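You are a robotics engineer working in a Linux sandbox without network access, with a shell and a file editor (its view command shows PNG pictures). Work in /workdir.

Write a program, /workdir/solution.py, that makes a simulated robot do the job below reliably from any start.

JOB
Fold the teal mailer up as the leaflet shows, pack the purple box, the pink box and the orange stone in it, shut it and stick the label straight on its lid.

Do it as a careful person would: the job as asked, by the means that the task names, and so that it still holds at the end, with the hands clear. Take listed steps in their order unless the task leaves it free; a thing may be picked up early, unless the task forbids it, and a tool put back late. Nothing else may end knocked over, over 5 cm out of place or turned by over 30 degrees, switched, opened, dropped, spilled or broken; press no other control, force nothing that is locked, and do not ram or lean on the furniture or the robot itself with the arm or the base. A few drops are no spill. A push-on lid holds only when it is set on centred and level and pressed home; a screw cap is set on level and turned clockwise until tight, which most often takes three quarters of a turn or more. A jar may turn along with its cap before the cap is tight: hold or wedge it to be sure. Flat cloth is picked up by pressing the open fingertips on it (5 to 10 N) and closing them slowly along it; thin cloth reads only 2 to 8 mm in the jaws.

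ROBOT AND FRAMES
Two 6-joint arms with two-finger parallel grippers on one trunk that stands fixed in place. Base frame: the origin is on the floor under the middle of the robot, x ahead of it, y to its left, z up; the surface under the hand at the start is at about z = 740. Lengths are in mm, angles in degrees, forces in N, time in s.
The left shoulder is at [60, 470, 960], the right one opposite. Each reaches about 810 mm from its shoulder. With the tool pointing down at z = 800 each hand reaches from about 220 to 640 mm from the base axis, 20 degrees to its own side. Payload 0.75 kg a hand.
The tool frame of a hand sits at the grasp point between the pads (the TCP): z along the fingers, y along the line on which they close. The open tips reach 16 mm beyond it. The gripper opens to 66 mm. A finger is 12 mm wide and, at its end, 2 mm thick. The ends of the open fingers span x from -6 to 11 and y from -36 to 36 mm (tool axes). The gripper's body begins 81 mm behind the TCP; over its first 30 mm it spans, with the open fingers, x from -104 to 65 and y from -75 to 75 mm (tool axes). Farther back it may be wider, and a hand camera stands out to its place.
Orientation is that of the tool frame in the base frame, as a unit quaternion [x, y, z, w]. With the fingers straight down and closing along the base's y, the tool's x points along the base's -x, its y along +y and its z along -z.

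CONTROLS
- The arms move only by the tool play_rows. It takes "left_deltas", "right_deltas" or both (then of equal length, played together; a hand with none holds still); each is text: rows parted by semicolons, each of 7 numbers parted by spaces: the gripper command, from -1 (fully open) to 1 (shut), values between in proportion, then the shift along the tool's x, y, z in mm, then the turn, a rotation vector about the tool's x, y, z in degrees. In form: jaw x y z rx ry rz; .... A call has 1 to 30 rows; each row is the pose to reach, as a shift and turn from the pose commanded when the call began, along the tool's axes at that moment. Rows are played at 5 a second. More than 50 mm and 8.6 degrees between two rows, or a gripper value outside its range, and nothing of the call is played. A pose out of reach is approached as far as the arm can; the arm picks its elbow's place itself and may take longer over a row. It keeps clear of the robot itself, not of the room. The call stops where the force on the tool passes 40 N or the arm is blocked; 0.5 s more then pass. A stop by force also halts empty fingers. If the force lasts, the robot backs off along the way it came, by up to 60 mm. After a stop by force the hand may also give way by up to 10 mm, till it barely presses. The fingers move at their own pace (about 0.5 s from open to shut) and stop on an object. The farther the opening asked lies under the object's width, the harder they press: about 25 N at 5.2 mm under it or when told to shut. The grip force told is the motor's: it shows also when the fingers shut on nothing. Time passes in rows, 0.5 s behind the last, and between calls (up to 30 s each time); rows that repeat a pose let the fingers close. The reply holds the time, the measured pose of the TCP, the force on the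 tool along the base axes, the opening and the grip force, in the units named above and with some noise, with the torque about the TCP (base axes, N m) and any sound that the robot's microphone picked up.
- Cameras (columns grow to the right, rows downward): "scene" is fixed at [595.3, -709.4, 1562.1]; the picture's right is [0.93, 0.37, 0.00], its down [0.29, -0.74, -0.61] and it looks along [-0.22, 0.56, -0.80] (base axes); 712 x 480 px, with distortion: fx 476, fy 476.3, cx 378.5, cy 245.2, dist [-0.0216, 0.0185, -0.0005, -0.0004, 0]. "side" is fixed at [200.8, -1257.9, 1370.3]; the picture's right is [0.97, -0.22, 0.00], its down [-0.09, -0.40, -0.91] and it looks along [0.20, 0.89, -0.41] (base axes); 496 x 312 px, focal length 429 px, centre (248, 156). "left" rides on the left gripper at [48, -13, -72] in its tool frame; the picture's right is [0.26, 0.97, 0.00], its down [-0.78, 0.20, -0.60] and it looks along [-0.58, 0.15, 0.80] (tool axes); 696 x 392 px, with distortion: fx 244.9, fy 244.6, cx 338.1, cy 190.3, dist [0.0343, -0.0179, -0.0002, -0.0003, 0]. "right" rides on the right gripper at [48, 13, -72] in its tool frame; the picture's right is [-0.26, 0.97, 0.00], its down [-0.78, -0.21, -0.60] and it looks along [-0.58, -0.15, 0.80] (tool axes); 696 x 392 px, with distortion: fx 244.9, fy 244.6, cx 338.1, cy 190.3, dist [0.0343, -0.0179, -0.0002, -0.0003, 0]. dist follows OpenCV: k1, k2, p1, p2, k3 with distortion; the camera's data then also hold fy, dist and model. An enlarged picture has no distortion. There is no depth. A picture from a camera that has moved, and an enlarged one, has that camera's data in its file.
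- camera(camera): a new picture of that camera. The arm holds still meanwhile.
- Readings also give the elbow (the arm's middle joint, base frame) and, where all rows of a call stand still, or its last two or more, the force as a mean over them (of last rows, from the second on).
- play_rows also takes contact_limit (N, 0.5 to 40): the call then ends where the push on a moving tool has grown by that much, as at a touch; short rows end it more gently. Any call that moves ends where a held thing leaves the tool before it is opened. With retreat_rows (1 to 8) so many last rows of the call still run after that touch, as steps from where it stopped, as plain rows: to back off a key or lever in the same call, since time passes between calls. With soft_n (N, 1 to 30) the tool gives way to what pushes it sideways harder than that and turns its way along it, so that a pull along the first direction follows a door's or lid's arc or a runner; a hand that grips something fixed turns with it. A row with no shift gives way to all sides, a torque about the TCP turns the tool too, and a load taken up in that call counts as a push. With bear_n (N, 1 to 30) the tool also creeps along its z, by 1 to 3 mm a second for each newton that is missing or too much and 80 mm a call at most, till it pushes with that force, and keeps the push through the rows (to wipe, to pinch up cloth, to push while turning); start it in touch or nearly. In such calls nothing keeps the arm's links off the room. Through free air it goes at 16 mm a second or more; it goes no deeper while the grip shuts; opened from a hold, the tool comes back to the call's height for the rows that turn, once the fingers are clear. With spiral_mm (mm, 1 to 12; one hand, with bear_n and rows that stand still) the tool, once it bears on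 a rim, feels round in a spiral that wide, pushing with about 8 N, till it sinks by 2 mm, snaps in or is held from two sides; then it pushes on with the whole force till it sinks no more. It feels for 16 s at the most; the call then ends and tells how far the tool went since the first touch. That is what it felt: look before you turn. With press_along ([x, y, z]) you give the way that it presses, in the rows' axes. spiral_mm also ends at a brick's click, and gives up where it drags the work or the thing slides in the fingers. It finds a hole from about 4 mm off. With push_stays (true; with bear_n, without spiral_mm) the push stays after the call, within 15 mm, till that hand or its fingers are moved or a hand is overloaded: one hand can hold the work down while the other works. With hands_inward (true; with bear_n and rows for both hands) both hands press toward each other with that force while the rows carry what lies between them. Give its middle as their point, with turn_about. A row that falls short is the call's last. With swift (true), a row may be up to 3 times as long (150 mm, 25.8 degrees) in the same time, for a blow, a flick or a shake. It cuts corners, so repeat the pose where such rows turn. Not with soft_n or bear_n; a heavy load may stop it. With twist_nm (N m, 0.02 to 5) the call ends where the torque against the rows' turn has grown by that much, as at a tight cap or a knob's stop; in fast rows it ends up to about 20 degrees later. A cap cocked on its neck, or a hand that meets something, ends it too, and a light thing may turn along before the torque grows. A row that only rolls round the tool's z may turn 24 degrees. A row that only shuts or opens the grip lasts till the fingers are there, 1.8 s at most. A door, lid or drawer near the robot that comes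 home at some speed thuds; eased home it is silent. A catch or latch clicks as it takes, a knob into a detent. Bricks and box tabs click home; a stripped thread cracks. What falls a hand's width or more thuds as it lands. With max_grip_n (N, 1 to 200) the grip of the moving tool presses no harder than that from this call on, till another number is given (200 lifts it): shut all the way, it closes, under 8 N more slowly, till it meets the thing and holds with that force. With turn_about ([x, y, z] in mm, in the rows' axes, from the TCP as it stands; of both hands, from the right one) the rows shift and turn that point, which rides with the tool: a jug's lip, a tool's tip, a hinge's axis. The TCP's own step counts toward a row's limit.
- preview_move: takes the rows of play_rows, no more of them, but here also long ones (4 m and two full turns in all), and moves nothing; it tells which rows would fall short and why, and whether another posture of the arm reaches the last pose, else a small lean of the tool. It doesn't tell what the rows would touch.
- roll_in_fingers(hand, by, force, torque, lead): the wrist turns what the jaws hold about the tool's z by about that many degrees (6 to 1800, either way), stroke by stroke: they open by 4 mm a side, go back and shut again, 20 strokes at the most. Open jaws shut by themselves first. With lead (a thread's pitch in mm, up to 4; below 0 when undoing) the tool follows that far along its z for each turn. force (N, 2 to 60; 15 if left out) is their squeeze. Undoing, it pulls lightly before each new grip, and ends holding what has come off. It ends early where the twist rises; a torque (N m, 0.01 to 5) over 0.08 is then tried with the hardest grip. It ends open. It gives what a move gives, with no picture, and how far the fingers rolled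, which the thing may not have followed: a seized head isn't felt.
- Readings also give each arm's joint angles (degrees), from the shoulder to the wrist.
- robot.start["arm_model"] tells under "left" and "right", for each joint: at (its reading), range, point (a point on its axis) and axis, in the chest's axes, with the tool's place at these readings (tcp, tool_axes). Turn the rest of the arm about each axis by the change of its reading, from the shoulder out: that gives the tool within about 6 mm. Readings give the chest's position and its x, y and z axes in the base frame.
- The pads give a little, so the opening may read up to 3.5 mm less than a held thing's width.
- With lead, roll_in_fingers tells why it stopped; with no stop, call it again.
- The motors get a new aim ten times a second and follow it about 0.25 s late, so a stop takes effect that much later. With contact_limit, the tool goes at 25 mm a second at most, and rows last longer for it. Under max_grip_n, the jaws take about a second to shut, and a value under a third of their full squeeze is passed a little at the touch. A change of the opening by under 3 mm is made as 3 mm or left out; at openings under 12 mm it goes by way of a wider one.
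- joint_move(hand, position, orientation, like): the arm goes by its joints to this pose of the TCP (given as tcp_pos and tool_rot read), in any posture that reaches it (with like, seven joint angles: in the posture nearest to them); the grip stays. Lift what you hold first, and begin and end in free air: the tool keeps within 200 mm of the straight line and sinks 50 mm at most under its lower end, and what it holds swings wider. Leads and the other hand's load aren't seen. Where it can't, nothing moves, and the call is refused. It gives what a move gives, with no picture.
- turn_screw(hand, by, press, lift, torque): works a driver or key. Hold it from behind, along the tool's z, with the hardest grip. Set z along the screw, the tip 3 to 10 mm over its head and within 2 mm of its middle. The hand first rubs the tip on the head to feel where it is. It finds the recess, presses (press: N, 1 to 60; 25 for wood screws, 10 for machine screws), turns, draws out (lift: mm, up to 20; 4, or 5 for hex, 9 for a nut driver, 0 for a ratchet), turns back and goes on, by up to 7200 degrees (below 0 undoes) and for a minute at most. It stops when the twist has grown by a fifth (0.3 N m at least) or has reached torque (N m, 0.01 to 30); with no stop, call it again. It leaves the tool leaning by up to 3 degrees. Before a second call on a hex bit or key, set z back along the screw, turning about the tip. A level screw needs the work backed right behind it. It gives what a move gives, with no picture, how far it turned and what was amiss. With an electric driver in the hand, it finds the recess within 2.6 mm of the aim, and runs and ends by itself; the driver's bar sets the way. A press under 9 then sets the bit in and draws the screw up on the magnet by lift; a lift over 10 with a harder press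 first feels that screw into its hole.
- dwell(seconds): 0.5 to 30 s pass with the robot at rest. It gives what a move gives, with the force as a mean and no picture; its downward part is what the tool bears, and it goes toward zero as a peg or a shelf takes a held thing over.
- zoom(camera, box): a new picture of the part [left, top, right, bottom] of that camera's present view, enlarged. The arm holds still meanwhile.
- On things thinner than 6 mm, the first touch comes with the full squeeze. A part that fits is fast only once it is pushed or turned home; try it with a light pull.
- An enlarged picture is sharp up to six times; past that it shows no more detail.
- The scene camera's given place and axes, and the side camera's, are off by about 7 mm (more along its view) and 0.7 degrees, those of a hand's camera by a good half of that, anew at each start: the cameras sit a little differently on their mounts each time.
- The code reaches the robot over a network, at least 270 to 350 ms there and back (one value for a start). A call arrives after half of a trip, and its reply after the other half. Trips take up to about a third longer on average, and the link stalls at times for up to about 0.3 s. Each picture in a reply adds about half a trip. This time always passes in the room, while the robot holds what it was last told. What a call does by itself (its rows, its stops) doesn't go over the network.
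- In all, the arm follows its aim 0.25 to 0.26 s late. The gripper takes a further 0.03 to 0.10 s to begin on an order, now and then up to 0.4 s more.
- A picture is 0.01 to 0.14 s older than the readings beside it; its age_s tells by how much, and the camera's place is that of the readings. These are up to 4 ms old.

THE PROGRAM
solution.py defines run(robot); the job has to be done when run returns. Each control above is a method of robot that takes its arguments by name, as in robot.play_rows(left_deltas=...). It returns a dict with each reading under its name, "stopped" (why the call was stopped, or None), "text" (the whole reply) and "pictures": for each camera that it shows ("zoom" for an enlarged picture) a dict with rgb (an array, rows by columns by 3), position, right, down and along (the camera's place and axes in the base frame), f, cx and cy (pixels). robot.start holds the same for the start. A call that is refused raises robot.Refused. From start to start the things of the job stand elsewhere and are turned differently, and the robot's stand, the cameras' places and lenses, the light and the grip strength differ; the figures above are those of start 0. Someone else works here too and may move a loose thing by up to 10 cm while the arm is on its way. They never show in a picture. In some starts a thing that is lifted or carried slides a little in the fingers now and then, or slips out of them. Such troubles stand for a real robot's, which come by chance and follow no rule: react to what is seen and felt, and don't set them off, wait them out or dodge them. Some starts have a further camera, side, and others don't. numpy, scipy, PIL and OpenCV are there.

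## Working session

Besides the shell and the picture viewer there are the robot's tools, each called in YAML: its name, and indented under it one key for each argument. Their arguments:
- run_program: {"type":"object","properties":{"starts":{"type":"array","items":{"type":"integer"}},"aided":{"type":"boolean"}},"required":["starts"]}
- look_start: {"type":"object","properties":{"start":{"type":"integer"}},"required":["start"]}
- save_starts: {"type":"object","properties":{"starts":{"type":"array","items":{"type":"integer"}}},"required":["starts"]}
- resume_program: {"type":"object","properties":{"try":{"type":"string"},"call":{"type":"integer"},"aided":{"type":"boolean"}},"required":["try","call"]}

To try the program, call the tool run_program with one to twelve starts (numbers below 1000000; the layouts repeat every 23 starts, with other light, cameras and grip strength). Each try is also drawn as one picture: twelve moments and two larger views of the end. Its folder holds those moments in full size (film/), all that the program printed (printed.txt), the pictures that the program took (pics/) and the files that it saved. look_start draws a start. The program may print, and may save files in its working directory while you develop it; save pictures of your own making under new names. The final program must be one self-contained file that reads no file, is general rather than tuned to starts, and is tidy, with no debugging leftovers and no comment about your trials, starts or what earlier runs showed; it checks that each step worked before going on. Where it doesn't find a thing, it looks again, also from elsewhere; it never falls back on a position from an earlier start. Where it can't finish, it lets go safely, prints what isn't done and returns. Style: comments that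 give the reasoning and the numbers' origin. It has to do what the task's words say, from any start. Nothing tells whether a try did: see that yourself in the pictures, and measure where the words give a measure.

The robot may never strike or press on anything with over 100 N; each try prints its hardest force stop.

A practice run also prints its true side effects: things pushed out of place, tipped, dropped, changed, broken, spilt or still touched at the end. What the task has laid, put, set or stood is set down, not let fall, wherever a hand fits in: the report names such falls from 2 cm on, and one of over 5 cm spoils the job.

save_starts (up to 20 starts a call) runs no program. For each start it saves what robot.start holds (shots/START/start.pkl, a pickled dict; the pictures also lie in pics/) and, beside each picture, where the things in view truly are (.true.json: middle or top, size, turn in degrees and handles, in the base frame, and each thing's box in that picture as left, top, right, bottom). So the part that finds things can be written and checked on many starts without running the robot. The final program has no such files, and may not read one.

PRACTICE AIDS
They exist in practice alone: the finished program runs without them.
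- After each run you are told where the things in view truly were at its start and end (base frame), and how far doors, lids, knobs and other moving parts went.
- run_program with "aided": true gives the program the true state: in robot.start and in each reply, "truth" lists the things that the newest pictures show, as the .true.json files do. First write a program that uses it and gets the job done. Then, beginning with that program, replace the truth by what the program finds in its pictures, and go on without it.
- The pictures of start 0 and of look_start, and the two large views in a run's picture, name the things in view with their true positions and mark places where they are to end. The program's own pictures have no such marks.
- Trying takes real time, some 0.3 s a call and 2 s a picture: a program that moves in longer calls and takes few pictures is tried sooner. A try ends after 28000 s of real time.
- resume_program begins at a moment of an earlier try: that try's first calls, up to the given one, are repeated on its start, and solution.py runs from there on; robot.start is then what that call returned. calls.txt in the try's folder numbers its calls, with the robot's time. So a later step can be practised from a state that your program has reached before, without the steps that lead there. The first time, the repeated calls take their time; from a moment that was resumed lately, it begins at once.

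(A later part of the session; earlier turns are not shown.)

```bash
cd /workdir && ls && wc -l src/* && cat t6.py && cat src/h_fold.py
```

```text
L
R
a.txt
b.txt
build.py
common.py
d
dev
dry.py
dryall.sh
drysum.py
ed.py
lay.py
m.png
mont.py
off.py
pics
rooms.pkl
rooms2.pkl
runs
shots
solution.py
src
src_old1
start0
t.py
t1.py
t10.py
t11.py
t12.py
t13.py
t14.py
t15.py
t16.py
t2.py
t3.py
t30.py
t4.py
t40.py
t41.py
t42.py
t43.py
t44.py
t45.py
t5.py
t50.py
t51.py
t52.py
t53.py
t6.py
t7.py
t8.py
t9.py
truths.pkl
x.py
x2.py
   352 src/a_base.py
   345 src/b_see.py
   164 src/b_things.py
    85 src/c_cal.py
   249 src/d_shape.py
   134 src/e_survey.py
   157 src/f_goods.py
   164 src/g_carry.py
   448 src/h_fold.py
   153 src/i_lid.py
   119 src/j_label.py
    85 src/k_job.py
   171 src/z_dev.py
  2626 total
exec(open('/workdir/common.py').read())
J=ideal()
def desc(J,m,side,st,k=1):
    s=st[k]; q,room=J.arms[side].postures(st); return f"{m.local(s[0]).round()} z{(m.axes.T@s[1][:,2]).round(2).tolist()}"
A={'back ear L':86,'back ear R':86,'front':76,'front ear L':86,'front ear R':86,'outer L':35,'outer R':35}
for pl in ((380,30,-90),(405,60,-90),(380,120,-102),(355,60,-90),(380,180,-102),(405,0,-90)):
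    m=J.mailer=Mailer(*pl).folded(A)
    for side in SIDES:
        t=time.time(); c,_,work,press=J.plan_tray(m,side); h=other_side(side)
        print(pl,side,fmt(c),'raise',fmt(J.plan_raise(m,side)[0]),fmt(J.best(side,raise_ways(m,TAG_OF[side]),J.around(side,branch('back'),[m],[]))[0]),*([] if work is None else [desc(J,m,side,work),desc(J,m,side,work,-1),desc(J,m,h,press),'roll',fmt(J.plan_roll(m.folded({'back':91}),h,work[-1:])[0])]),round(time.time()-t,1))


# ---------------------------------------------------------------- folding the tray

# How far each crease is bent so that it springs back to where it is wanted: the ears upright, the sides
# half way up, the wings just past square. The front wall goes no farther, as its ears then meet the sides.
PEAKS = {"front": 142, "front ear": 160, "back ear": 164, "outer": 82, "wing": 172}
RAKED = 7        # from this angle on, a fingertip gets under an edge


def peak_of(name):
    return PEAKS.get(name) or PEAKS[name[:-2]]


def rest_after(peak):
    """The angle that a crease springs back to, as measured on the ears and walls."""
    return 0.56 * (peak - 6.5)


def rest_of(name):
    """Where a panel should stand once it is creased. A side's other two creases take 10 degrees of its bend."""
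    return rest_after(peak_of(name) - 10 * ("outer" in name))


def swung(mailer, name):
    """The mailer at some moments while this crease is bent."""
    return [mailer.folded({name: a}) for a in np.linspace(mailer.angles[name], peak_of(name), 8)]


def all_points(stations):
    return np.vstack([np.vstack(hand_points(station)) for station in stations])


class Edge:
    """A free edge of the flat blank: the panel that folds, a point of its crease, the way out, and how far the edge is."""

    def __init__(self, mailer, name, along):
        _, crease, out, _ = PANELS[name]
        self.aside = abs(along) * (name == "front")
        self.length = {"front": 57.4, "outer": 121.9}.get(name.split(" ")[0], 49.5)
        self.width = 182 if name == "front" else 54
        # The angle at which a finger is set under it. A flat edge is lifted for that, so there is height to spare.
        self.start = max(mailer.angles[name], np.degrees((13 if mailer.angles[name] >= RAKED else 17) / self.length))
        self.crease, self.out = mailer.at(*(crease + along * np.abs(cross(out, UP)))), mailer.axes @ out

    def way(self, angle):
        return self.out * cosd(angle) + UP * sind(angle)

    def at(self, radius, angle, off=0.0):
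        """A point off the panel's outer face."""
        return self.crease + UP * CARD / 2 + radius * self.way(angle) + (CARD / 2 + off) * self.way(angle - 90)


def edges(mailer, name):
    """Places to work on a panel's edge: the middle of an ear's straight end, both sides of the front wall's notch."""
    return [Edge(mailer, name, along) for along in ((-65, -42, -20, 20, 42, 65) if name == "front" else (75,) if "ear" in name else (-25, 0, 25))]


def rake_stations(edge, slant, roll, tilt):
    def grip(opening, rise):
        """The outer tip on the table just beyond the edge, and the inner one this far above the card."""
        R = leaning(edge.out, np.degrees(np.arcsin((CARD + rise) / opening)), slant, roll)
        outer = edge.at(edge.length + 4.5, 0) + UP * low_corner(R)
        return outer - R[:, 1] * np.sign(R[:, 1] @ edge.out) * opening / 2, R, jaw_for(opening)

    start, tip_up = grip(66, 0.3), turned(cross(edge.out, UP) * tilt)
    closing = [grip(66 - 3.2 * k, rise) for k, rise in enumerate((-0.5, -0.9, -1.2, -1.5, -1.7, -1.9), 1)]
    tip, R, jaw = closing[3]
    return [raised(start, 45), start] + closing + [(edge.crease + tip_up @ (tip - edge.crease), tip_up @ R, jaw)]


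def sweep_stations(edge, peak, R, opening):
    outward = R[:, 1] * np.sign(R[:, 1] @ edge.out)
    finger = np.degrees(np.arctan2(-R[2, 2], -R[:, 2] @ edge.out))
    lowest = TABLE + 2 + low_corner(R)

    def station(angle):
        """The edge lies on the outer finger's pad, until the panel stands steeper than the finger and its tip takes over."""
        if angle >= finger:
            tip = edge.at(edge.length - 14, angle)
        else:
            tip = edge.at(edge.length, angle)
            tip = tip + R[:, 2] * min((tip[2] - lowest) / -R[2, 2], np.interp(angle - edge.start, [15, 45], [11, 14]))
        return tip - outward * opening / 2, R, jaw_for(opening)

    arc = [station(a) for a in np.linspace(edge.start, peak, int(abs(peak - edge.start) * edge.length / 500) + 2)]
    # The finger comes down 10 mm beyond where the edge would be if it lay flat.
    outside = (arc[0][0] + edge.out * (10 + opening / 2 * (outward @ -edge.out) + (edge.at(edge.length, 0) - arc[0][0]) @ edge.out),) + arc[0][1:]
    return [raised(outside, 50), outside] + arc


def sweep_ways(mailer, name):
    for edge, lean, slant, roll in itertools.product(edges(mailer, name), (30, 20), (0, -15, 15, -30, 30), (0, 180)):
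        # A flat edge is only just caught by a steep finger, and tends to slide off it.
        yield ((30 - lean) * (0.5 if mailer.angles[name] >= RAKED else 2) + abs(slant) / 5 + edge.aside / 6,
               sweep_stations(edge, peak_of(name), leaning(edge.out, lean, slant, roll), 50 if lean == 30 else 66))


def front_ways(mailer):
    """Ways to hold the front wall, nearly upright: left to itself it sinks back a little each time that it is held."""
    for cost, stations in pinch_ways(mailer, "front"):
        yield cost, stations + [carried(stations[1], "front", mailer, mailer.folded({"front": 82}))]


def hoisted(mailer, station, spot):
    """The station of a hand that holds the blank, once it has tipped it about the flap's end till the spot is 28 mm up."""
    hinge = mailer.at(0, 264, 0)
    Q = turned(mailer.axes[:, 0] * np.degrees(28 / (mailer.local(spot)[1] - 264)))
    return hinge + Q @ (station[0] - hinge), Q @ station[1], SHUT


def touching(mailer, name, spot, R):
    """The station at which the shut fingers, with their tips over this spot, just touch the panel's outer face."""
    Q, t = mailer.frames()[name]
    local = np.vstack([FINGER.points, FINGER.points * (1, -1, 1)]) @ R.T @ Q + (*spot, 0)
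    depth = local[inside(PANELS[name][3], local[:, :2]), 2].max()
    return t + Q @ vec(*spot, -CARD / 2 - depth), R, SHUT


def ear_ways(mailer, name):
    """Ways to push an ear of the upright front wall round with the shut fingers."""
    s = TAGS[name[-1]]
    shapes = [mailer.folded({name: a}) for a in np.linspace(mailer.angles[name] - 25, peak_of(name), 14)]
    for lean, slant, roll in itertools.product((0, 12, 24), (0, -10), range(0, 360, 45)):
        arc = [touching(shape, name, (s * 130, -80), leaning(s * mailer.axes[:, 0], lean, s * slant, roll)) for shape in shapes]
        yield lean / 3 + abs(slant) / 3, [raised(arc[0], 50)] + arc


def raise_ways(mailer, tag):
    """Ways to pinch a back ear and swing the back wall up by it. The hand turns with the ear as far as it
    can lean; from there on the ear turns between the pads, about a point 10 mm from their ends."""
    name, start = "back ear " + tag, mailer.angles["back"]
    shapes = [mailer.folded({"back": start + f * (91 - start), name: mailer.angles[name] * (1 - f) + 88 * f}) for f in np.linspace(0, 1, 11)]
    lids = [card_points(shape, ["back", *branch("lid")]) for shape in (shapes[0], shapes[-1])]

    def station(shape, lean, roll):
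        normal = shape.frames()[name][0][:, 2]
        R = tool_axes(np.cross(normal, np.cross(normal, turned(mailer.axes[:, 0] * lean) @ UP)), normal) @ about_z(roll)
        return shape.on(name, TAGS[tag] * 126, 83) + 10 * R[:, 2], R, SHUT

    for first, last, roll in itertools.product(range(-20, 41, 10), (30, 40, 50), (0, 180)):
        if 0 <= last - first <= max(91 - start, 0):
            arc = [station(shape, min(first + shape.angles["back"] - start, last), roll) for shape in shapes]
            grip = backed(arc[0], 0, jaw_for(36))
            if min(hand_distance(grip, lids[0]), hand_distance(arc[-1], lids[1])) >= 8:
                yield max(0, 55 - start - last + first) / 2 + abs(last - 40) / 5, [backed(grip, 55), grip] + arc[1:]


def roll_stations(mailer, tag, slant, lean, roll, swing):
    """The inner fingertip pushes the side up, over and down inside; the outer one comes down behind the wall.

    With a swing, the outer finger starts that far round towards the front wall. It pushes that wall upright
    just when the side's top closes over the ear, which then keeps it so."""
    s = TAGS[tag]
    out, rear = s * mailer.axes[:, 0], mailer.axes[:, 1]
    # On its way down the outer finger has to pass the front wall's brim, by 10 mm.
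    brim = mailer.local(mailer.on("front", 0, -110))[1]
    along = max(-38, brim - 10 - 66 * (leaning(out, lean, s * slant) @ about_z(s * swing))[:, 1] @ rear) if swing else 0

    def inner_tip(total, lean, swing, depth=0):
        """The inner pad's end and the tool's axes, with the side's end folded over by total."""
        R = leaning(out, lean, s * slant) @ about_z(s * swing)
        top = min(0.72 * total, 88)
        normal = out * cosd(total) + UP * sind(total)
        x, z = HALF_X - 7 * sind(top) - 43 * sind(total), 59.5 + 7 * cosd(top) + 43 * cosd(total)
        reach = (4.85 + 0.35 * depth) * abs(R[:, 0] @ normal) + (2.2 + 0.39 * depth) * max(0, R[:, 1] @ normal)
        return mailer.at(s * x, along, z) + normal * (CARD / 2 + reach), R

    def station(pad, R, opening):
        return pad + R[:, 1] * opening / 2, R @ about_z(roll), jaw_for(opening)

    def to_front(pad, R):
        """The outer finger aims 8 mm beyond the upright wall, as the arm gives that much."""
        opening = (mailer.local(pad)[1] + 54 + 4.85 * abs(R[:, 0] @ rear)) / -(R[:, 1] @ rear)
        return station(pad + 8 * rear, R, opening)

    def to_side(pad, R, spare):
        return station(pad, R, min(66, (95 + spare - s * mailer.local(pad)[0]) / (R[:, 1] @ out)))

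    # At first the side's edge rides on the finger's back, 14 mm from its end.
    pad, R = inner_tip(0, lean, swing, 14)
    pad = pad - out * 14 * sind(lean)
    stations = [station(pad + 122 * (out * cosd(a) + UP * (sind(a) - 1)), R, 20) for a in np.linspace(mailer.angles["outer " + tag] - 6, 90, 6)]
    stations += [station(*inner_tip(total, lean, swing), opening) for total, opening in ((20, 45), (40, 66), (60, 66), (80, 66), (94, 66))]
    if swing:
        stations += [to_front(*inner_tip(total, lean, swing)) for total in (94, 94, 94, 105, 118, 118)]
        stations += [station(*inner_tip(118, lean, swing * f), 66) for f in (1, 1, 0.67, 0.33)]
    for total, spare in ((118, 8), (129, 1), (140, 0), (152, 0), (162, 0)):
        stations.append(to_side(*inner_tip(total, np.interp(total, [118, 162], [lean, 4]), 0), spare))
    # Rocking the shut jaws lifts the tabs over the floor, then draws them into their slots.
    stations += [(mailer.at(s * 90, along, 18), leaning(out, lean, s * slant, roll), SHUT) for lean in (4, 8, -4)]
    return [raised(stations[0], 50)] + stations


def roll_ways(mailer, tag):
    swing = 0 if any(mailer.angles["inner " + t] > 75 for t in TAGS) else 60
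    for slant, lean, roll in itertools.product((16, 10, 24), (12, 4, 20), (0, 180)):
        yield abs(slant - 16) / 4 + abs(lean - 12) / 4, roll_stations(mailer, tag, slant, lean, roll, swing)


def rolled(mailer, tag):
    return mailer.folded({"front": 88, **{name: 90 for name in side_panels(tag)}})


def seat_ways(mailer, tag, along):
    s = TAGS[tag]
    for turn, slant, roll in itertools.product((90, 60, 120), (8, 16), (0, 180)):
        station = (mailer.at(s * 87.5, along, 62), leaning(s * mailer.axes[:, 0], 0, s * slant, s * turn + roll), SHUT)
        yield abs(turn - 90) / 10 + slant / 8, [raised(station, 40), station]


class Folder(Mover):
    # ------------------------------------------------------------ creasing

    def rake_ways(self, mailer, name):
        edge, = edges(mailer, name)
        if self.on_table(edge.at(edge.length, 0)) > 14:
            for slant, roll, tilt in itertools.product((0, -10, 10, -20, 20, -30, 30), (0, 180), (38, 31)):
                yield abs(slant) * 0.8 + (38 - tilt), rake_stations(edge, slant, roll, tilt)

    def rake(self, side, name, stations):
        """Pinch a flat ear between a fingertip at its edge and one pressing beyond its crease, and tip it up.

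        Only an ear is short enough for that: on a wall the inner tip would wedge itself in the crease."""
        arm, (edge,) = self.arms[side], edges(self.mailer, name)
        _, start, *closing, end = stations
        swing = turn_of(end[1] @ closing[3][1].T)
        self.approach(side, stations)
        self.go(side, [raised(start, 7), start, arm.pushing(start, -3 * UP)], step=5, free=False)
        # The hand levels out as the jaws close, until the inner tip drags the edge against the outer one.
        # Friction alone then lifts the edge: under 10 N it slips on the pad, over that it rides off the tip.
        for station in closing:
            self.go(side, [arm.pushing(station, -19 * UP - 2.5 * edge.out)] * 2, free=False, max_grip_n=10)
            if arm.opening > 33 * (1 - station[2]) + 0.8 and self.reply[side + "_gripper_force"] > 7:
                break
        hinge = edge.crease + edge.out * (4.5 + min(edge.length - arm.opening, 0)) + UP * CARD
        turns = [turned(unit(swing) * a) for a in np.r_[0, 0, 2, np.linspace(7, np.linalg.norm(swing), 6)]]
        path = [(hinge + Q @ (station[0] - hinge), Q @ station[1], jaw_for(arm.opening - 9)) for Q in turns]
        self.go(side, [arm.pushing(s, -19 * UP) for s in path], turn=8, free=False)
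        # The inner tip stays down until the outer one has swung clear of the edge.
        leave = [arm.pushing(s[:2] + (OPEN,), -2 * UP) for s in path[:4:-1]]
        self.go(side, leave + [raised(backed(path[5], 0, OPEN), h) for h in (6, 50)], turn=8, free=False, max_grip_n=200)
        self.mailer = self.mailer.folded({name: rest_after(np.linalg.norm(swing) - 4.5)})
        self.locate(name)
        if self.mailer.angles[name] < RAKED:
            raise Trouble(f"the edge of the {name} has not come up")

    def press_ways(self, side, mailer, depths=(-20, 31)):
        home = unit((self.arms[side].points[1] - mailer.at(0, 0, 0)) * (1, 1, 0))
        leans = [(home, 10)] + [(about_z(heading) @ home, lean) for heading in (0, -35, 35) for lean in (25, 40)]
        for x, y, (out, lean), roll in itertools.product((-65, -35, 0, 35, 65), depths, leans, (0, 90, -90)):
            station = (mailer.at(x, y, CARD + 1), leaning(out, lean, 0, roll), SHUT)
            yield abs(lean - 25) / 5 + abs(x) / 5, [raised(station, 70), station]

    def hoist_under(self, side, stations, holder):
        """Get a finger under an edge that lies flat, while the holder lifts the blank."""
        held = self.arms[holder].tip() + (SHUT,)
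        self.go(holder, [hoisted(self.mailer, held, stations[1][0])], step=12, free=False)
        self.go(side, stations[1:2], step=15)
        self.go(side, stations[2:3], step=6, free=False)
        self.go(holder, [held], step=8, free=False)

    def sweep(self, side, name, stations):
        """Push a panel over with the finger that is under its edge. A crease takes about 1 N for each 60 mm of its length."""
        edge = edges(self.mailer, name)[0]
        angles = np.linspace(edge.start, peak_of(name), len(stations) - 2)
        arc = [self.arms[side].pushing(s, -edge.out * edge.width / 60) for s in stations[2:]]
        self.go(side, arc[:1], step=4, free=False)
        self.go(side, arc[1:], step=12, free=False)
        rest = rest_of(name)
        back = [s for s, a in zip(arc, angles) if a > rest - 600 / edge.length][::-1]
        clear = (back[-1][0] + 22 * edge.way(rest),) + back[-1][1:]
        self.go(side, back[1:] + [clear, raised(clear, 40)], step=15)

    def push_round(self, side, name, stations, start):
        """Push a panel round along an arc that begins at this angle, and go back with it to where it comes to rest."""
        arc = stations[1:]
        self.go(side, arc[:1], step=15)
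        self.go(side, arc[1:], step=10, free=False)
        back = [s for s, a in zip(arc, np.linspace(start, peak_of(name), len(arc))) if a > rest_of(name) - 28][::-1]
        self.go(side, back + [backed(back[-1], 50)], step=15)

    def plan_crease(self, mailer, name, side):
        """This hand bends a crease. The other pinches an upright panel, presses on the floor, or does both in turn."""
        def hoisting(holds):
            return [(cost, hold + [hoisted(mailer, hold[-1], edges(mailer, name)[0].crease)] * ("front ear" not in name)) for cost, hold in holds]

        ways, holder, shapes = list((ear_ways if "front ear" in name else sweep_ways)(mailer, name)), other_side(side), swung(mailer, name)
        if name != "front" and mailer.angles["front"] > 55:
            cost, _, work, pinch = self.pair(side, ways, branch(name), hoisting(front_ways(mailer)), ["front"], shapes)
            return cost, side, work, pinch and pinch[:3], None
        cost, _, work, press = self.pair(side, ways, branch(name), self.press_ways(holder, mailer), [], shapes)
        if work is None or mailer.angles[name] >= RAKED:
            return cost, side, work, None, press
        more, pinch = cheapest(self.best(holder, hoisting(holds), self.around(holder, [*touched, *GOODS], [mailer], work[:3]))
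                               for touched, holds in handles(mailer))[:2]
        return cost + more, side, work, pinch and pinch[:2], press

    def crease(self, name):
        """Bend a crease so far that the panel stays up."""
        if self.mailer.angles[name] > rest_of(name) - 10:
            return
        side, work, pinch, press = self.staged(lambda mailer: cheapest(self.plan_crease(mailer, name, side) for side in SIDES),
                                               f"fold the {name}", 65 if name == "front" else 50)
        holder = other_side(side)
        self.clear(all_points(work))
        self.approach(side, work)
        if pinch:
            self.take_hold(holder, *pinch[:2])
            self.go(holder, pinch[2:], free=False)
        if pinch and "front ear" not in name:
            self.hoist_under(side, work, holder)
        if pinch and press:
            self.let_go(holder)
        if press:
            # The table's friction has to take up the push, which grows with the length of the crease.
            edge = edges(self.mailer, name)[0]
            self.press(holder, press, edge.out * edge.width / 80 - UP * (13 + edge.width / 36))
        else:
            self.bear_down(holder, 10)
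        if not pinch:
            self.go(side, work[1:2], step=15, settle=True)
        if "front ear" in name:
            self.push_round(side, name, work, self.mailer.angles[name] - 25)
        else:
            self.sweep(side, name, work)
        self.mailer = self.mailer.folded({name: rest_of(name)})
        (self.lift_off if press else self.let_go)(holder)
        self.locate(name)
        if self.mailer.angles[name] < rest_of(name) - 10:
            raise Trouble(f"the {name} has not stayed up")

    def make_handle(self):
        """Fold up a back ear, by which the blank can then be lifted and pulled along."""
        plans = []
        for name in ("back ear L", "back ear R"):
            if self.mailer.angles[name] >= RAKED:
                return self.crease(name)
            cost, side, stations = self.either(self.rake_ways(self.mailer, name), GOODS)
            plans.append((cost + min(self.plan_crease(self.mailer.folded({name: 15}), name, s)[0] for s in SIDES), side, name, stations))
        cost, side, name, stations = cheapest(plans)
        if np.isinf(cost):
            raise Trouble("the hands cannot get at either back ear")
        self.clear(all_points(stations))
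        self.rake(side, name, stations)
        self.crease(name)

    # ------------------------------------------------------------ raising the back wall, rolling the sides

    def plan_raise(self, mailer, side):
        """This hand raises the back wall. The other holds the floor down, near the crease."""
        shapes = [mailer.folded({"back": a}) for a in np.linspace(mailer.angles["back"], 91, 4)]
        return self.pair(side, raise_ways(mailer, TAG_OF[side]), branch("back"), self.press_ways(other_side(side), mailer, (5, 25)), [], shapes)

    def plan_roll(self, mailer, side, others):
        tag = TAG_OF[side]
        return self.best(side, roll_ways(mailer, tag), self.around(side, [*side_panels(tag), "front", *GOODS], [mailer], others))

    def plan_wall(self, mailer, side, ways, others):
        return self.best(side, ways, self.around(side, side_panels(TAG_OF[side]), [mailer], others))

    def plan_tray(self, mailer, holder):
        """This hand's raising of the back wall, with the cost of rolling both sides after that."""
        total, _, work, press = self.plan_raise(mailer, holder)
        mailer, held = mailer.folded({"back": 91}), (work or [])[-1:]
        for side in (other_side(holder), holder):
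            if total < np.inf:
                total += self.plan_roll(mailer, side, held)[0]
                mailer = rolled(mailer, TAG_OF[side])
                cost, stations = self.plan_wall(mailer, side, wall_ways(mailer, TAG_OF[side]), held)
                total, held = total + cost + self.plan_wall(mailer, side, seat_ways(mailer, TAG_OF[side], -20), held)[0], (stations or [])[-1:]
        return total, holder, work, press

    def raise_back(self, side, work, press):
        """Swing the back wall up till its ears stand on the floor, and keep hold of it."""
        arm, helper = self.arms[side], other_side(side)
        self.approach(side, work)
        self.take_hold(side, *work[:2])
        self.press(helper, press)
        # The crease takes some 3 N along the arc. Once the hand is in front of the crease, pressing down helps.
        angles = np.linspace(self.mailer.angles["back"], 91, len(work) - 1)[1:]
        arc = [arm.pushing(s, 3 * unit(s[0] - before[0]) - UP * np.interp(a, [45, 85], [0, 10])) for before, s, a in zip(work[1:], work[2:], angles)]
        turning = sum(np.linalg.norm(turn_of(s[1].T @ work[-1][1])) > 5 for s in work[1:])
        self.go(side, arc[:turning], turn=5, free=False)
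        self.go(side, arc[turning:] + arc[-1:] * 3, step=4, free=False, max_grip_n=12)
        self.go(side, [arm.tip() + (SHUT,)], free=False, max_grip_n=200)
        self.bear_down(side, 15)
        self.lift_off(helper)
        self.mailer = self.mailer.folded({"back": 90})
        self.locate("back", sides=[helper])
        if self.mailer.angles["back"] < 85:
            raise Trouble("the back wall does not come upright")

    def roll(self, side):
        """Roll a side over the ears and press its tabs home, while the other hand holds the tray."""
        arm, tag, holder = self.arms[side], TAG_OF[side], [self.station(other_side(side))]
        stations = self.plan_roll(self.mailer, side, holder)[1]
        if stations is None:
            raise Trouble(f"the {side} hand has no room to roll the side")
        self.clicks = 0
        self.travel(side, stations[0])
        self.go(side, stations[1:2], step=15)
        self.go(side, stations[2:-3], step=7, free=False)
        for station in stations[-3:]:
            self.go(side, [arm.pushing(station, -8 * UP)] * 4, turn=3, free=False, max_grip_n=200)
        if not 6 < arm.opening < 11:
            raise Trouble(f"the {side} side has not closed over the ears")
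        self.let_go(side)
        self.mailer = rolled(self.mailer, tag)
        for along, force in ((-20, 20), (10, 25), (-20, 30)):
            stations = self.plan_wall(self.mailer, side, seat_ways(self.mailer, tag, along), holder)[1]
            if stations:
                above, station = stations
                self.travel(side, above)
                self.go(side, [raised(station, 8)], settle=True)
                self.go(side, [station] + [arm.pushing(station, -f * UP) for f in (force / 2, force, force)], step=5, free=False)
                self.go(side, [station, above], step=10, free=False)
            if self.clicks >= 2:
                return
        raise Trouble(f"the tabs of the {side} side have not clicked home")

    def hold_wall(self, side):
        stations = self.plan_wall(self.mailer, side, wall_ways(self.mailer, TAG_OF[side]), [self.station(other_side(side))])[1]
        if stations is None:
            raise Trouble(f"the {side} hand has no room to hold the tray")
        self.take_hold(side, *stations, 12)
        self.bear_down(side, 10)

    def locked_sides(self):
        return [side for side in SIDES if self.mailer.angles["inner " + TAG_OF[side]] > 75]

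    def build_tray(self):
        """The back wall has to be held until one side is locked over its ear."""
        if not self.locked_sides():
            holder, work, press = self.staged(lambda mailer: cheapest(self.plan_tray(mailer, side) for side in SIDES), "raise the walls", 75)
            self.raise_back(holder, work, press)
            self.roll(other_side(holder))
            self.hold_wall(other_side(holder))
            self.let_go(holder)
        elif len(self.locked_sides()) == 1:
            self.hold_wall(*self.locked_sides())
        else:
            return
        holder, = self.locked_sides()
        self.locate(sides=[other_side(holder)])
        self.roll(other_side(holder))
        self.let_go(holder)
        self.locate()
```

```bash
cd /workdir && cat src/d_shape.py src/g_carry.py
```

```text
# ---------------------------------------------------------------- keeping the hands clear

class Solid:
    """A convex body, given as rings of four corners each."""

    def __init__(self, rings):
        rings = np.array(rings, float)
        self.planes = np.unique(ConvexHull(rings.reshape(-1, 3)).equations.round(4), axis=0)
        edges = [(r[k], r[k - 1]) for r in rings for k in range(4)] + [(a[k], b[k]) for a, b in zip(rings, rings[1:]) for k in range(4)]
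        self.points = np.unique(np.vstack([np.linspace(a, b, int(np.linalg.norm(b - a) / 22) + 2) for a, b in edges]).round(2), axis=0)

    def distance(self, points):
        return (points @ self.planes[:, :3].T + self.planes[:, 3]).max(1)


def block(middle, axes, size):
    return Solid([[middle + axes @ (vec(a, b, c) * size / 2) for a, b in ((-1, -1), (1, -1), (1, 1), (-1, 1))] for c in (-1, 1)])


class Thing:
    """A block that stands level: its middle, the heading of its first side, and its size."""

    def __init__(self, middle, yaw, size):
        self.middle, self.yaw, self.size = np.array(middle, float), yaw, np.array(size, float)
        self.axes = about_z(yaw)
        self.solid = block(self.middle, self.axes, self.size)

    def gap(self, points):
        """How near the points come, seen from above."""
        return (np.abs((points - self.middle) @ self.axes) - self.size / 2)[:, :2].max(1).min()


def hand_part(*sections):
    """From rectangular sections: depth behind the fingertips, x from, x to, y from, y to."""
    return Solid([[(x0, y0, -d), (x1, y0, -d), (x1, y1, -d), (x0, y1, -d)] for d, x0, x1, y0, y1 in sections])


# Measured on pictures of the gripper; the origin is the point between the fingertips' ends.
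FINGER = hand_part((0, -4.8, 4.9, 0, 2.2), (30, -16, 14, 0, 14), (65, -28, 28, 0, 25), (90, -28, 28, 0, 25))
PALM = (hand_part((88, -32, 28, -75, 75), (125, -32, 28, -75, 75)),       # rail
        hand_part((125, -37, 33, -35, 35), (245, -37, 33, -35, 35)),      # motor and wrist
        hand_part((86, 28, 64, -26, 26), (122, 28, 64, -26, 26)),         # the camera in use
        hand_part((100, -114, -32, -26, 26), (165, -114, -32, -26, 26)))  # the stalk opposite
PALM_POINTS = np.vstack([part.points for part in PALM])


def hand_points(station):
    """Points on the palm and on the fingers of a hand at this station."""
    tip, R, jaw = station
    finger = FINGER.points + (0, 16.5 * (1 - jaw), 0)
    return PALM_POINTS @ R.T + tip, np.vstack([finger, finger * (1, -1, 1)]) @ R.T + tip


def hand_distance(station, points, fingers=True):
    """How near the points come to the hand, or to its palm alone."""
    tip, R, jaw = station
    local = (points - tip) @ R
    local = local[(np.abs(local - (-25, 0, -120)) < (140, 125, 175)).all(1)]
    if not len(local):
        return 50.0
    parts = [part.distance(local).min() for part in PALM]
    if fingers:
        parts.append(FINGER.distance(np.c_[local[:, 0], np.abs(local[:, 1]) - 16.5 * (1 - jaw), local[:, 2]]).min())
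    return min(parts)


def hands_apart(a, b):
    """The gap between two hands at these stations, less 4 mm as their shapes are only sampled."""
    return min(hand_distance(a, np.vstack(hand_points(b))), hand_distance(b, np.vstack(hand_points(a)))) - 4


def plate_distance(points):
    """The plate that carries the arms ends at x = 175 and is 833 high."""
    return np.maximum(points[:, 0] - 175, points[:, 2] - 833).min()


# The robot refuses poses in which one of these balls (x, y, z from the fingertips, radius) would meet a plate
# 10 mm shorter and 4 mm lower. Fitted to the answers of preview_move, to within 6 mm.
BALLS = np.array([(0, s * y, z, r) for y, z, r in ((34, -17, 25), (35, -63, 44), (54, -105, 41)) for s in (1, -1)]
                 + [(50, 0, -120, 39), (-102, 15, -130, 26), (-102, -15, -130, 26)], float)


def plate_room(tip, R):
    beyond = (BALLS[:, :3] @ R.T + tip)[:, ::2] - (165, 829)
    return (np.linalg.norm(np.maximum(beyond, 0), axis=1) - BALLS[:, 3]).min()


class Surroundings:
    """What a hand has to keep clear of: the table, the robot's own plate, things, card that stands up, the other hand."""

    def __init__(self, things, mailers, touched=(), others=(), load=None):
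        self.things, self.others, self.load = things, others, load
        card = np.unique(np.vstack([card_points(m, [name for name in PANELS if name not in touched or name == "floor"]) for m in mailers]).round(1), axis=0)
        self.points = np.vstack([card[card[:, 2] > TABLE + 8]] + [thing.points for thing in things])

    def clearance(self, station):
        palm, fingers = hand_points(station)
        hand = np.vstack([palm, fingers])
        gaps = [palm[:, 2].min() - TABLE - CARD, plate_distance(hand), plate_room(*station[:2]), hand_distance(station, self.points)]
        gaps += [thing.distance(hand).min() for thing in self.things]
        gaps += [hands_apart(station, other) for other in self.others]
        if self.load:
            tip, R = station[:2]
            gaps += [self.load.distance((self.points - tip) @ R).min(), plate_distance(self.load.points @ R.T + tip)]
            gaps += [thing.distance(self.load.points @ R.T + tip).min() for thing in self.things]
        return min(gaps)


def some(stations, count=5):
    """The station of approach, and a few of the rest from the first to the last."""
    return stations[:1] + [stations[k] for k in np.unique(np.linspace(1, len(stations) - 1, count).round().astype(int)) if len(stations) > 1]


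def cheapest(plans):
    """Of plans that begin with their cost."""
    return min(plans, key=lambda plan: plan[0], default=(np.inf, None, None, None))


def leaning(out, lean, slant=0.0, roll=0.0):
    """Tool axes: the fingers down and closing along out, the wrist leaning towards out, then slanted round it."""
    return turned(out * slant) @ tool_axes(-UP * cosd(lean) - out * sind(lean), out) @ about_z(roll)


def low_corner(R, width=2.2):
    """How far a fingertip's lowest corner lies under its middle."""
    return 5 * abs(R[2, 0]) + width * abs(R[2, 1])


def backed(station, distance, jaw=None):
    """The station drawn back along the fingers."""
    return station[0] - distance * station[1][:, 2], station[1], station[2] if jaw is None else jaw


def raised(station, height):
    return (station[0] + UP * height,) + tuple(station[1:])


class Hands(Rig):
    """The robot, choosing among ways to hold its hands and finding paths between them.

    A station is the place of the fingertips, the tool's axes and the jaw. A way is a cost and a list of stations."""

    def __init__(self, robot):
        super().__init__(robot)
        self.mailer = None
        self.things = {}         # what else stands on the table, by name

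    def station(self, side):
        return self.arms[side].aim() + (self.arms[side].jaw,)

    def around(self, side, touched=(), mailers=None, others=None):
        others = [self.station(other_side(side))] if others is None else others
        things = [thing.solid for name, thing in self.things.items() if name not in touched]
        return Surroundings(things, mailers or [self.mailer or Mailer(400, 0, -90)], touched, others, self.load)

    def rank(self, side, ways, around, count=1, wanted=20):
        """The cheapest ways, once tight reach and a clearance of less than wanted (mm) are charged for."""
        arm, reached, found = self.arms[side], [], []
        for cost, stations in ways:
            q, room = arm.postures(stations)
            # Between stations that are near each other the hand goes straight, so no joint may swing round.
            near = np.linalg.norm(np.diff([s[0] for s in stations], axis=0), axis=1) < 90
            if room.min() > 0 and np.abs(np.diff(q, axis=0))[near].max(initial=0) < 100:
                cost += 50 * sum(np.abs(q - stop).max(1).min() < 8 for stop in arm.stops)
                reached.append((cost + max(0, 30 - room.min()) ** 2 / 30 + np.abs(q[:, 5]).max() / 60, len(reached), stations, q))
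        for cost, _, stations, q in sorted(reached):
            if len(found) >= count and cost >= found[count - 1][0]:
                break
            gap = wanted
            for station, angles in zip(some(stations), some(list(q))):
                if gap > 3:
                    # The robot shuns its plate by its own readings, which are a little off.
                    tcp, R = arm.chain(angles)[:2]
                    gap = min(gap, around.clearance(station), plate_room(tcp + R @ TIP, R) - 3)
            if gap > 3:
                found = sorted(found + [(cost + (wanted - gap) ** 2 / 6, stations)], key=lambda f: f[0])
        return found[:count]

    def best(self, side, ways, around, wanted=20):
        return (self.rank(side, ways, around, 1, wanted) or [(np.inf, None)])[0]

    def choose(self, side, ways, around, purpose):
        stations = self.best(side, ways, around)[1]
        if stations is None:
            raise Trouble(f"the {side} hand has no room to {purpose}")
        return stations

    def either(self, ways, touched, mailer=None, wanted=20):
        """The cost, the hand and the stations of the cheapest way that either hand has alone."""
        ways = list(ways)
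        plans = {side: self.best(side, ways, self.around(side, touched, [mailer or self.mailer], []), wanted) for side in SIDES}
        return cheapest((cost, side, stations) for side, (cost, stations) in plans.items())

    def pair(self, side, ways, touched, helps, held, mailers):
        """The cost, the hand and its stations, and the other hand's, which stays at the end of its way to help.

        Loose goods are left out of account, as they can be put aside."""
        works = self.rank(side, ways, self.around(side, [*touched, *GOODS], mailers[:1], []), 20)
        holds = self.rank(other_side(side), helps, self.around(other_side(side), [*held, *GOODS], mailers, []), 300) if works else []
        found = (np.inf, side, None, None)
        for (cost, work), (more, hold) in itertools.product(works, holds):
            gap = 20
            for a, b in itertools.product(some(work)[::-1], hold[::-1]) if cost + more < found[0] else ():
                gap = min(gap, hands_apart(a, b))
                if gap <= 3:
                    break
            else:
                found = cheapest([found, (cost + more + (20 - gap) ** 2 / 6, side, work, hold)])
        return found

    def travel(self, side, goal, settle=False):
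        """Go from one free place to another by the joints, over whatever stands between."""
        arm, around, start = self.arms[side], self.around(side), self.station(side)
        enough = min(25, around.clearance(start) - 2, around.clearance(goal) - 2)
        paths = []
        for height in (0, 40, 80, 130, 190, 250):
            ends = []
            for tip, R, jaw in (start, goal):
                above = [(tip + UP * height + unit((arm.points[1] - tip) * (1, 1, 0)) * back, R, jaw) for back in range(0, height + 1, 20)]
                ends.append(above[np.argmax(np.minimum(arm.postures(above)[1], 3))])
            q = arm.postures([start] + ends + [goal])[0]
            rows = []
            for a, b, jaw in zip(q, q[1:], (start[2], goal[2], goal[2])):
                count = int(np.ceil(np.abs((b - a) / (3, 3, 4, 7, 6, 7)).max() + 1e-6))
                rows += [(a + (b - a) * f, jaw) for f in np.arange(1, count + 1) / count]
            poses = [arm.true_pose(q, way=np.zeros(6)) + (jaw,) for q, jaw in rows[::2]]
            paths.append((min(around.clearance((tcp + R @ TIP, R, jaw)) for tcp, R, jaw in poses), rows))
            if paths[-1][0] >= enough:
                break
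        rows = max(paths, key=lambda path: path[0])[1]
        rows[-1] = (arm.posture(*goal[:2], rows[-1][0])[0], goal[2])
        self.play(side, rows, settle)

    def rest(self, side):
        """The hand's station beside the work, high and out of the way."""
        return vec(300, 400 * self.arms[side].sign, 1000), tool_axes(-UP, vec(0, 1, 0)), OPEN

    def park(self, side):
        if np.linalg.norm(self.station(side)[0] - self.rest(side)[0]) > 5:
            self.travel(side, self.rest(side))

    def approach(self, side, stations):
        """Bring a hand to the first of its stations, after sending the other aside if that one is near any."""
        other = self.station(other_side(side))
        if min(np.linalg.norm(other[0] - s[0]) for s in stations) < 330:
            self.park(other_side(side))
        self.travel(side, stations[0])


# ---------------------------------------------------------------- holding and moving the mailer

TAGS = {"L": -1, "R": 1}
TAG_OF = {"left": "L", "right": "R"}
PIVOT = vec(0, 55, 0)        # the middle of the flat blank


def side_panels(tag):
    """All that makes up a finished side wall."""
    return branch("outer " + tag) + ["front ear " + tag, "back ear " + tag]


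def carried(station, name, before, after):
    """The station of a hand that holds this panel, once the mailer has moved or folded."""
    (R, t), (Q, u) = before.frames()[name], after.frames()[name]
    return u + Q @ R.T @ (station[0] - t), Q @ R.T @ station[1], SHUT


def pinch_ways(mailer, name):
    """Ways to take an upright panel from above, 18 mm under its top edge, with the pads in its plane."""
    Q = mailer.frames()[name][0]
    normal, down = Q[:, 2], -Q @ PANELS[name][2]
    spots = [(x, -92) for x in (-60, -28, 28, 60)] if name == "front" else [(TAGS[name[-1]] * 122, 80)]
    for spot, slant, roll in itertools.product(spots, (0, -15, 15, -30, 30), (0, 180)):
        station = (mailer.on(name, *spot), turned(normal * slant) @ tool_axes(down, normal) @ about_z(roll), jaw_for(40))
        yield abs(slant) / 8, [backed(station, 55), station]


def wall_ways(mailer, tag):
    """Ways to take a finished side wall from above."""
    s = TAGS[tag]
    for along, slant, roll in itertools.product((-10, -25), (16, 8, 24), (0, 180)):
        station = (mailer.at(s * 90, along, 36), leaning(s * mailer.axes[:, 0], 0, s * slant, roll), jaw_for(40))
        yield abs(slant - 16) / 4 + abs(along) / 10, [backed(station, 55), station]


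def handles(mailer):
    """What the mailer can be pulled along by: the panels that the hand touches there, and the ways to take hold."""
    if mailer.angles["lid"] > 45:
        return []
    walls = [(side_panels(tag), wall_ways(mailer, tag)) for tag in TAGS if mailer.angles["inner " + tag] > 75]
    return walls or [([name], pinch_ways(mailer, name)) for name in ("front", "back ear L", "back ear R") if mailer.angles[name] > 55]


def routes(start, goal):
    """Ways to slide the mailer, shortest first: straight, or by way of a spot where it turns. Yields the mailer at every 15 mm."""
    first, last, turn = start.at(*PIVOT)[:2], goal.at(*PIVOT)[:2], wrap(goal.yaw - start.yaw)
    found = []
    for swing in (turn, turn - 360 * np.sign(turn)):
        found.append([(*first, 0), (*last, swing)])
        for x, y, early, late in itertools.product(range(380, 540, 30), range(-120, 300, 30), (0, 0.3), (1, 0.7)):
            found.append([(*first, 0), (x, y, early * swing), (x, y, late * swing), (*last, swing)])

    def lengths(corners):
        return np.linalg.norm(np.diff(corners, axis=0) * (1, 1, 3), axis=1)      # a degree moves the blank's rim by some 3 mm

    for corners in sorted(found, key=lambda corners: lengths(corners).sum()):
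        marks = np.r_[0, np.cumsum(lengths(corners) + 1e-6)]
        places = np.column_stack([np.interp(np.linspace(0, marks[-1], int(marks[-1] / 15) + 2), marks, c) for c in np.transpose(corners)])
        yield [start.copy(x=x - dx, y=y - dy, yaw=start.yaw + swing) for x, y, swing in places for dx, dy, _ in [about_z(start.yaw + swing) @ PIVOT]]


class Mover(Porter):
    def take_hold(self, side, above, station, thickest=6):
        """Pinch card. One layer reads about 2 mm in the jaws, a finished side wall 9."""
        self.travel(side, above)
        self.go(side, [station], step=15, settle=True)
        self.go(side, [station[:2] + (SHUT,)] * 4, max_grip_n=200)
        if not 1.0 < self.arms[side].opening < thickest:
            raise Trouble(f"the {side} hand has not got hold of the card")

    def bear_down(self, side, force):
        """The arms give 4 mm for each newton sideways, so a hand holds the mailer by pressing it on the table."""
        arm = self.arms[side]
        self.go(side, [arm.pushing(arm.tip() + (arm.jaw,), -force * UP)], step=5, free=False)

    def let_go(self, side, distance=55):
        station = self.arms[side].tip() + (SHUT,)
        self.go(side, [station] + [backed(station, 0, jaw_for(40))] * 2 + [backed(station, distance, jaw_for(40))], step=20)

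    def press(self, side, stations, force=-15 * UP):
        above, station = stations
        self.travel(side, above)
        self.go(side, [raised(station, 8)])
        self.go(side, [station, self.arms[side].pushing(station, force)], step=4, free=False)

    def lift_off(self, side):
        tip, R = self.arms[side].tip()
        self.go(side, [(tip, R), (tip + UP * 80, R)], free=False)

    def leeway(self, mailer):
        """How far the mailer stays from what must not be moved, and from tipping off the table."""
        points = card_points(mailer)
        fixed = [thing.solid.distance(points).min() for name, thing in self.things.items() if name not in GOODS]
        return min(plate_distance(points), self.on_table(mailer.at(0, 30, 0)) - 50, *fixed)

    def route(self, goal):
        ends = min(self.leeway(self.mailer), self.leeway(goal)) - 3
        for wanted in (min(25, ends), min(10, ends)):
            for route in routes(self.mailer, goal):
                if all(self.leeway(mailer) > wanted for mailer in some(route, 7) + route):
                    return route
        raise Trouble("there is no room to move the mailer")

    def plan_leg(self, side, route):
        """The hold with which this hand gets the mailer farthest along the route."""
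        start, ways = route[0], []
        for touched, holds in handles(start):
            for cost, (above, grip) in self.rank(side, holds, self.around(side, [*touched, *GOODS], others=[]), 20):
                path = [(mailer.at(*start.local(grip[0])), about_z(mailer.yaw - start.yaw) @ grip[1], SHUT) for mailer in route[1:]]
                ways += [(cost + 8 * (len(path) - end) + 30 * (end < len(path)), [above, grip] + path[:end]) for end in range(1, len(path) + 1)]
        cost, stations = self.best(side, ways, self.around(side, [*PANELS, *GOODS], others=[]))
        return cost, side, stations

    def carry(self, goal):
        """Slide the mailer to the goal, changing hands as often as the wrists need."""
        for _ in range(6):
            route = self.route(goal)
            _, side, stations = cheapest(self.plan_leg(side, route) for side in SIDES)
            if stations is None:
                raise Trouble("the hands get no hold of the mailer")
            self.clear(np.vstack([card_points(mailer) for mailer in route]))
            above, grip, *path = stations
            self.approach(side, stations)
            self.take_hold(side, above, grip, 12)
            self.go(side, [raised(station[:2], 6) for station in [grip] + path] + path[-1:], step=15, turn=5, free=False)
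            self.mailer = route[len(path)]
            self.let_go(side)
            self.locate()
            if np.hypot(goal.x - self.mailer.x, goal.y - self.mailer.y) + 3 * abs(wrap(goal.yaw - self.mailer.yaw)) < 20:
                return
        raise Trouble("the mailer does not get to where it is wanted")

    def better_place(self, plan, cost):
        """A place where the plan costs so much less than here that the move is worth it, or None."""
        places = []
        for x, y, yaw in itertools.product((355, 380, 405, 430), range(-90, 240, 30), (-78, -90, -102)):
            place = self.mailer.copy(x=x, y=y, yaw=yaw)
            leeway = self.leeway(place)
            if leeway > 10 and self.on_table(card_points(place, ["floor"])) > 5:
                # Off the middle, the farther arm reaches best when the lid is turned a little its way.
                places.append((abs(x - WORKPLACE.x) / 5 + abs(y - WORKPLACE.y) / 12 + abs(yaw + 90 + y / 15) / 1.2 + max(0, 60 - leeway) / 3, place))
        found = []
        for prior, place in sorted(places, key=lambda p: p[0]):
            total = prior + plan(place)[0]
            if np.isfinite(total):
                found.append((total, place))
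            if len(found) >= 8:
                break
        total, place = cheapest(found)[:2]
        return place if total + 15 < cost else None

    def staged(self, plan, purpose, easy=1000):
        """A plan's outcome, less its cost. Unless it is easy where the mailer lies, the mailer is first slid to a better place."""
        found = plan(self.mailer)
        goal = self.better_place(plan, found[0]) if found[0] > easy and handles(self.mailer) else None
        if goal:
            self.carry(goal)
            found = plan(self.mailer)
        if np.isinf(found[0]):
            raise Trouble(f"the hands have no room to {purpose}")
        return found[1:]
```

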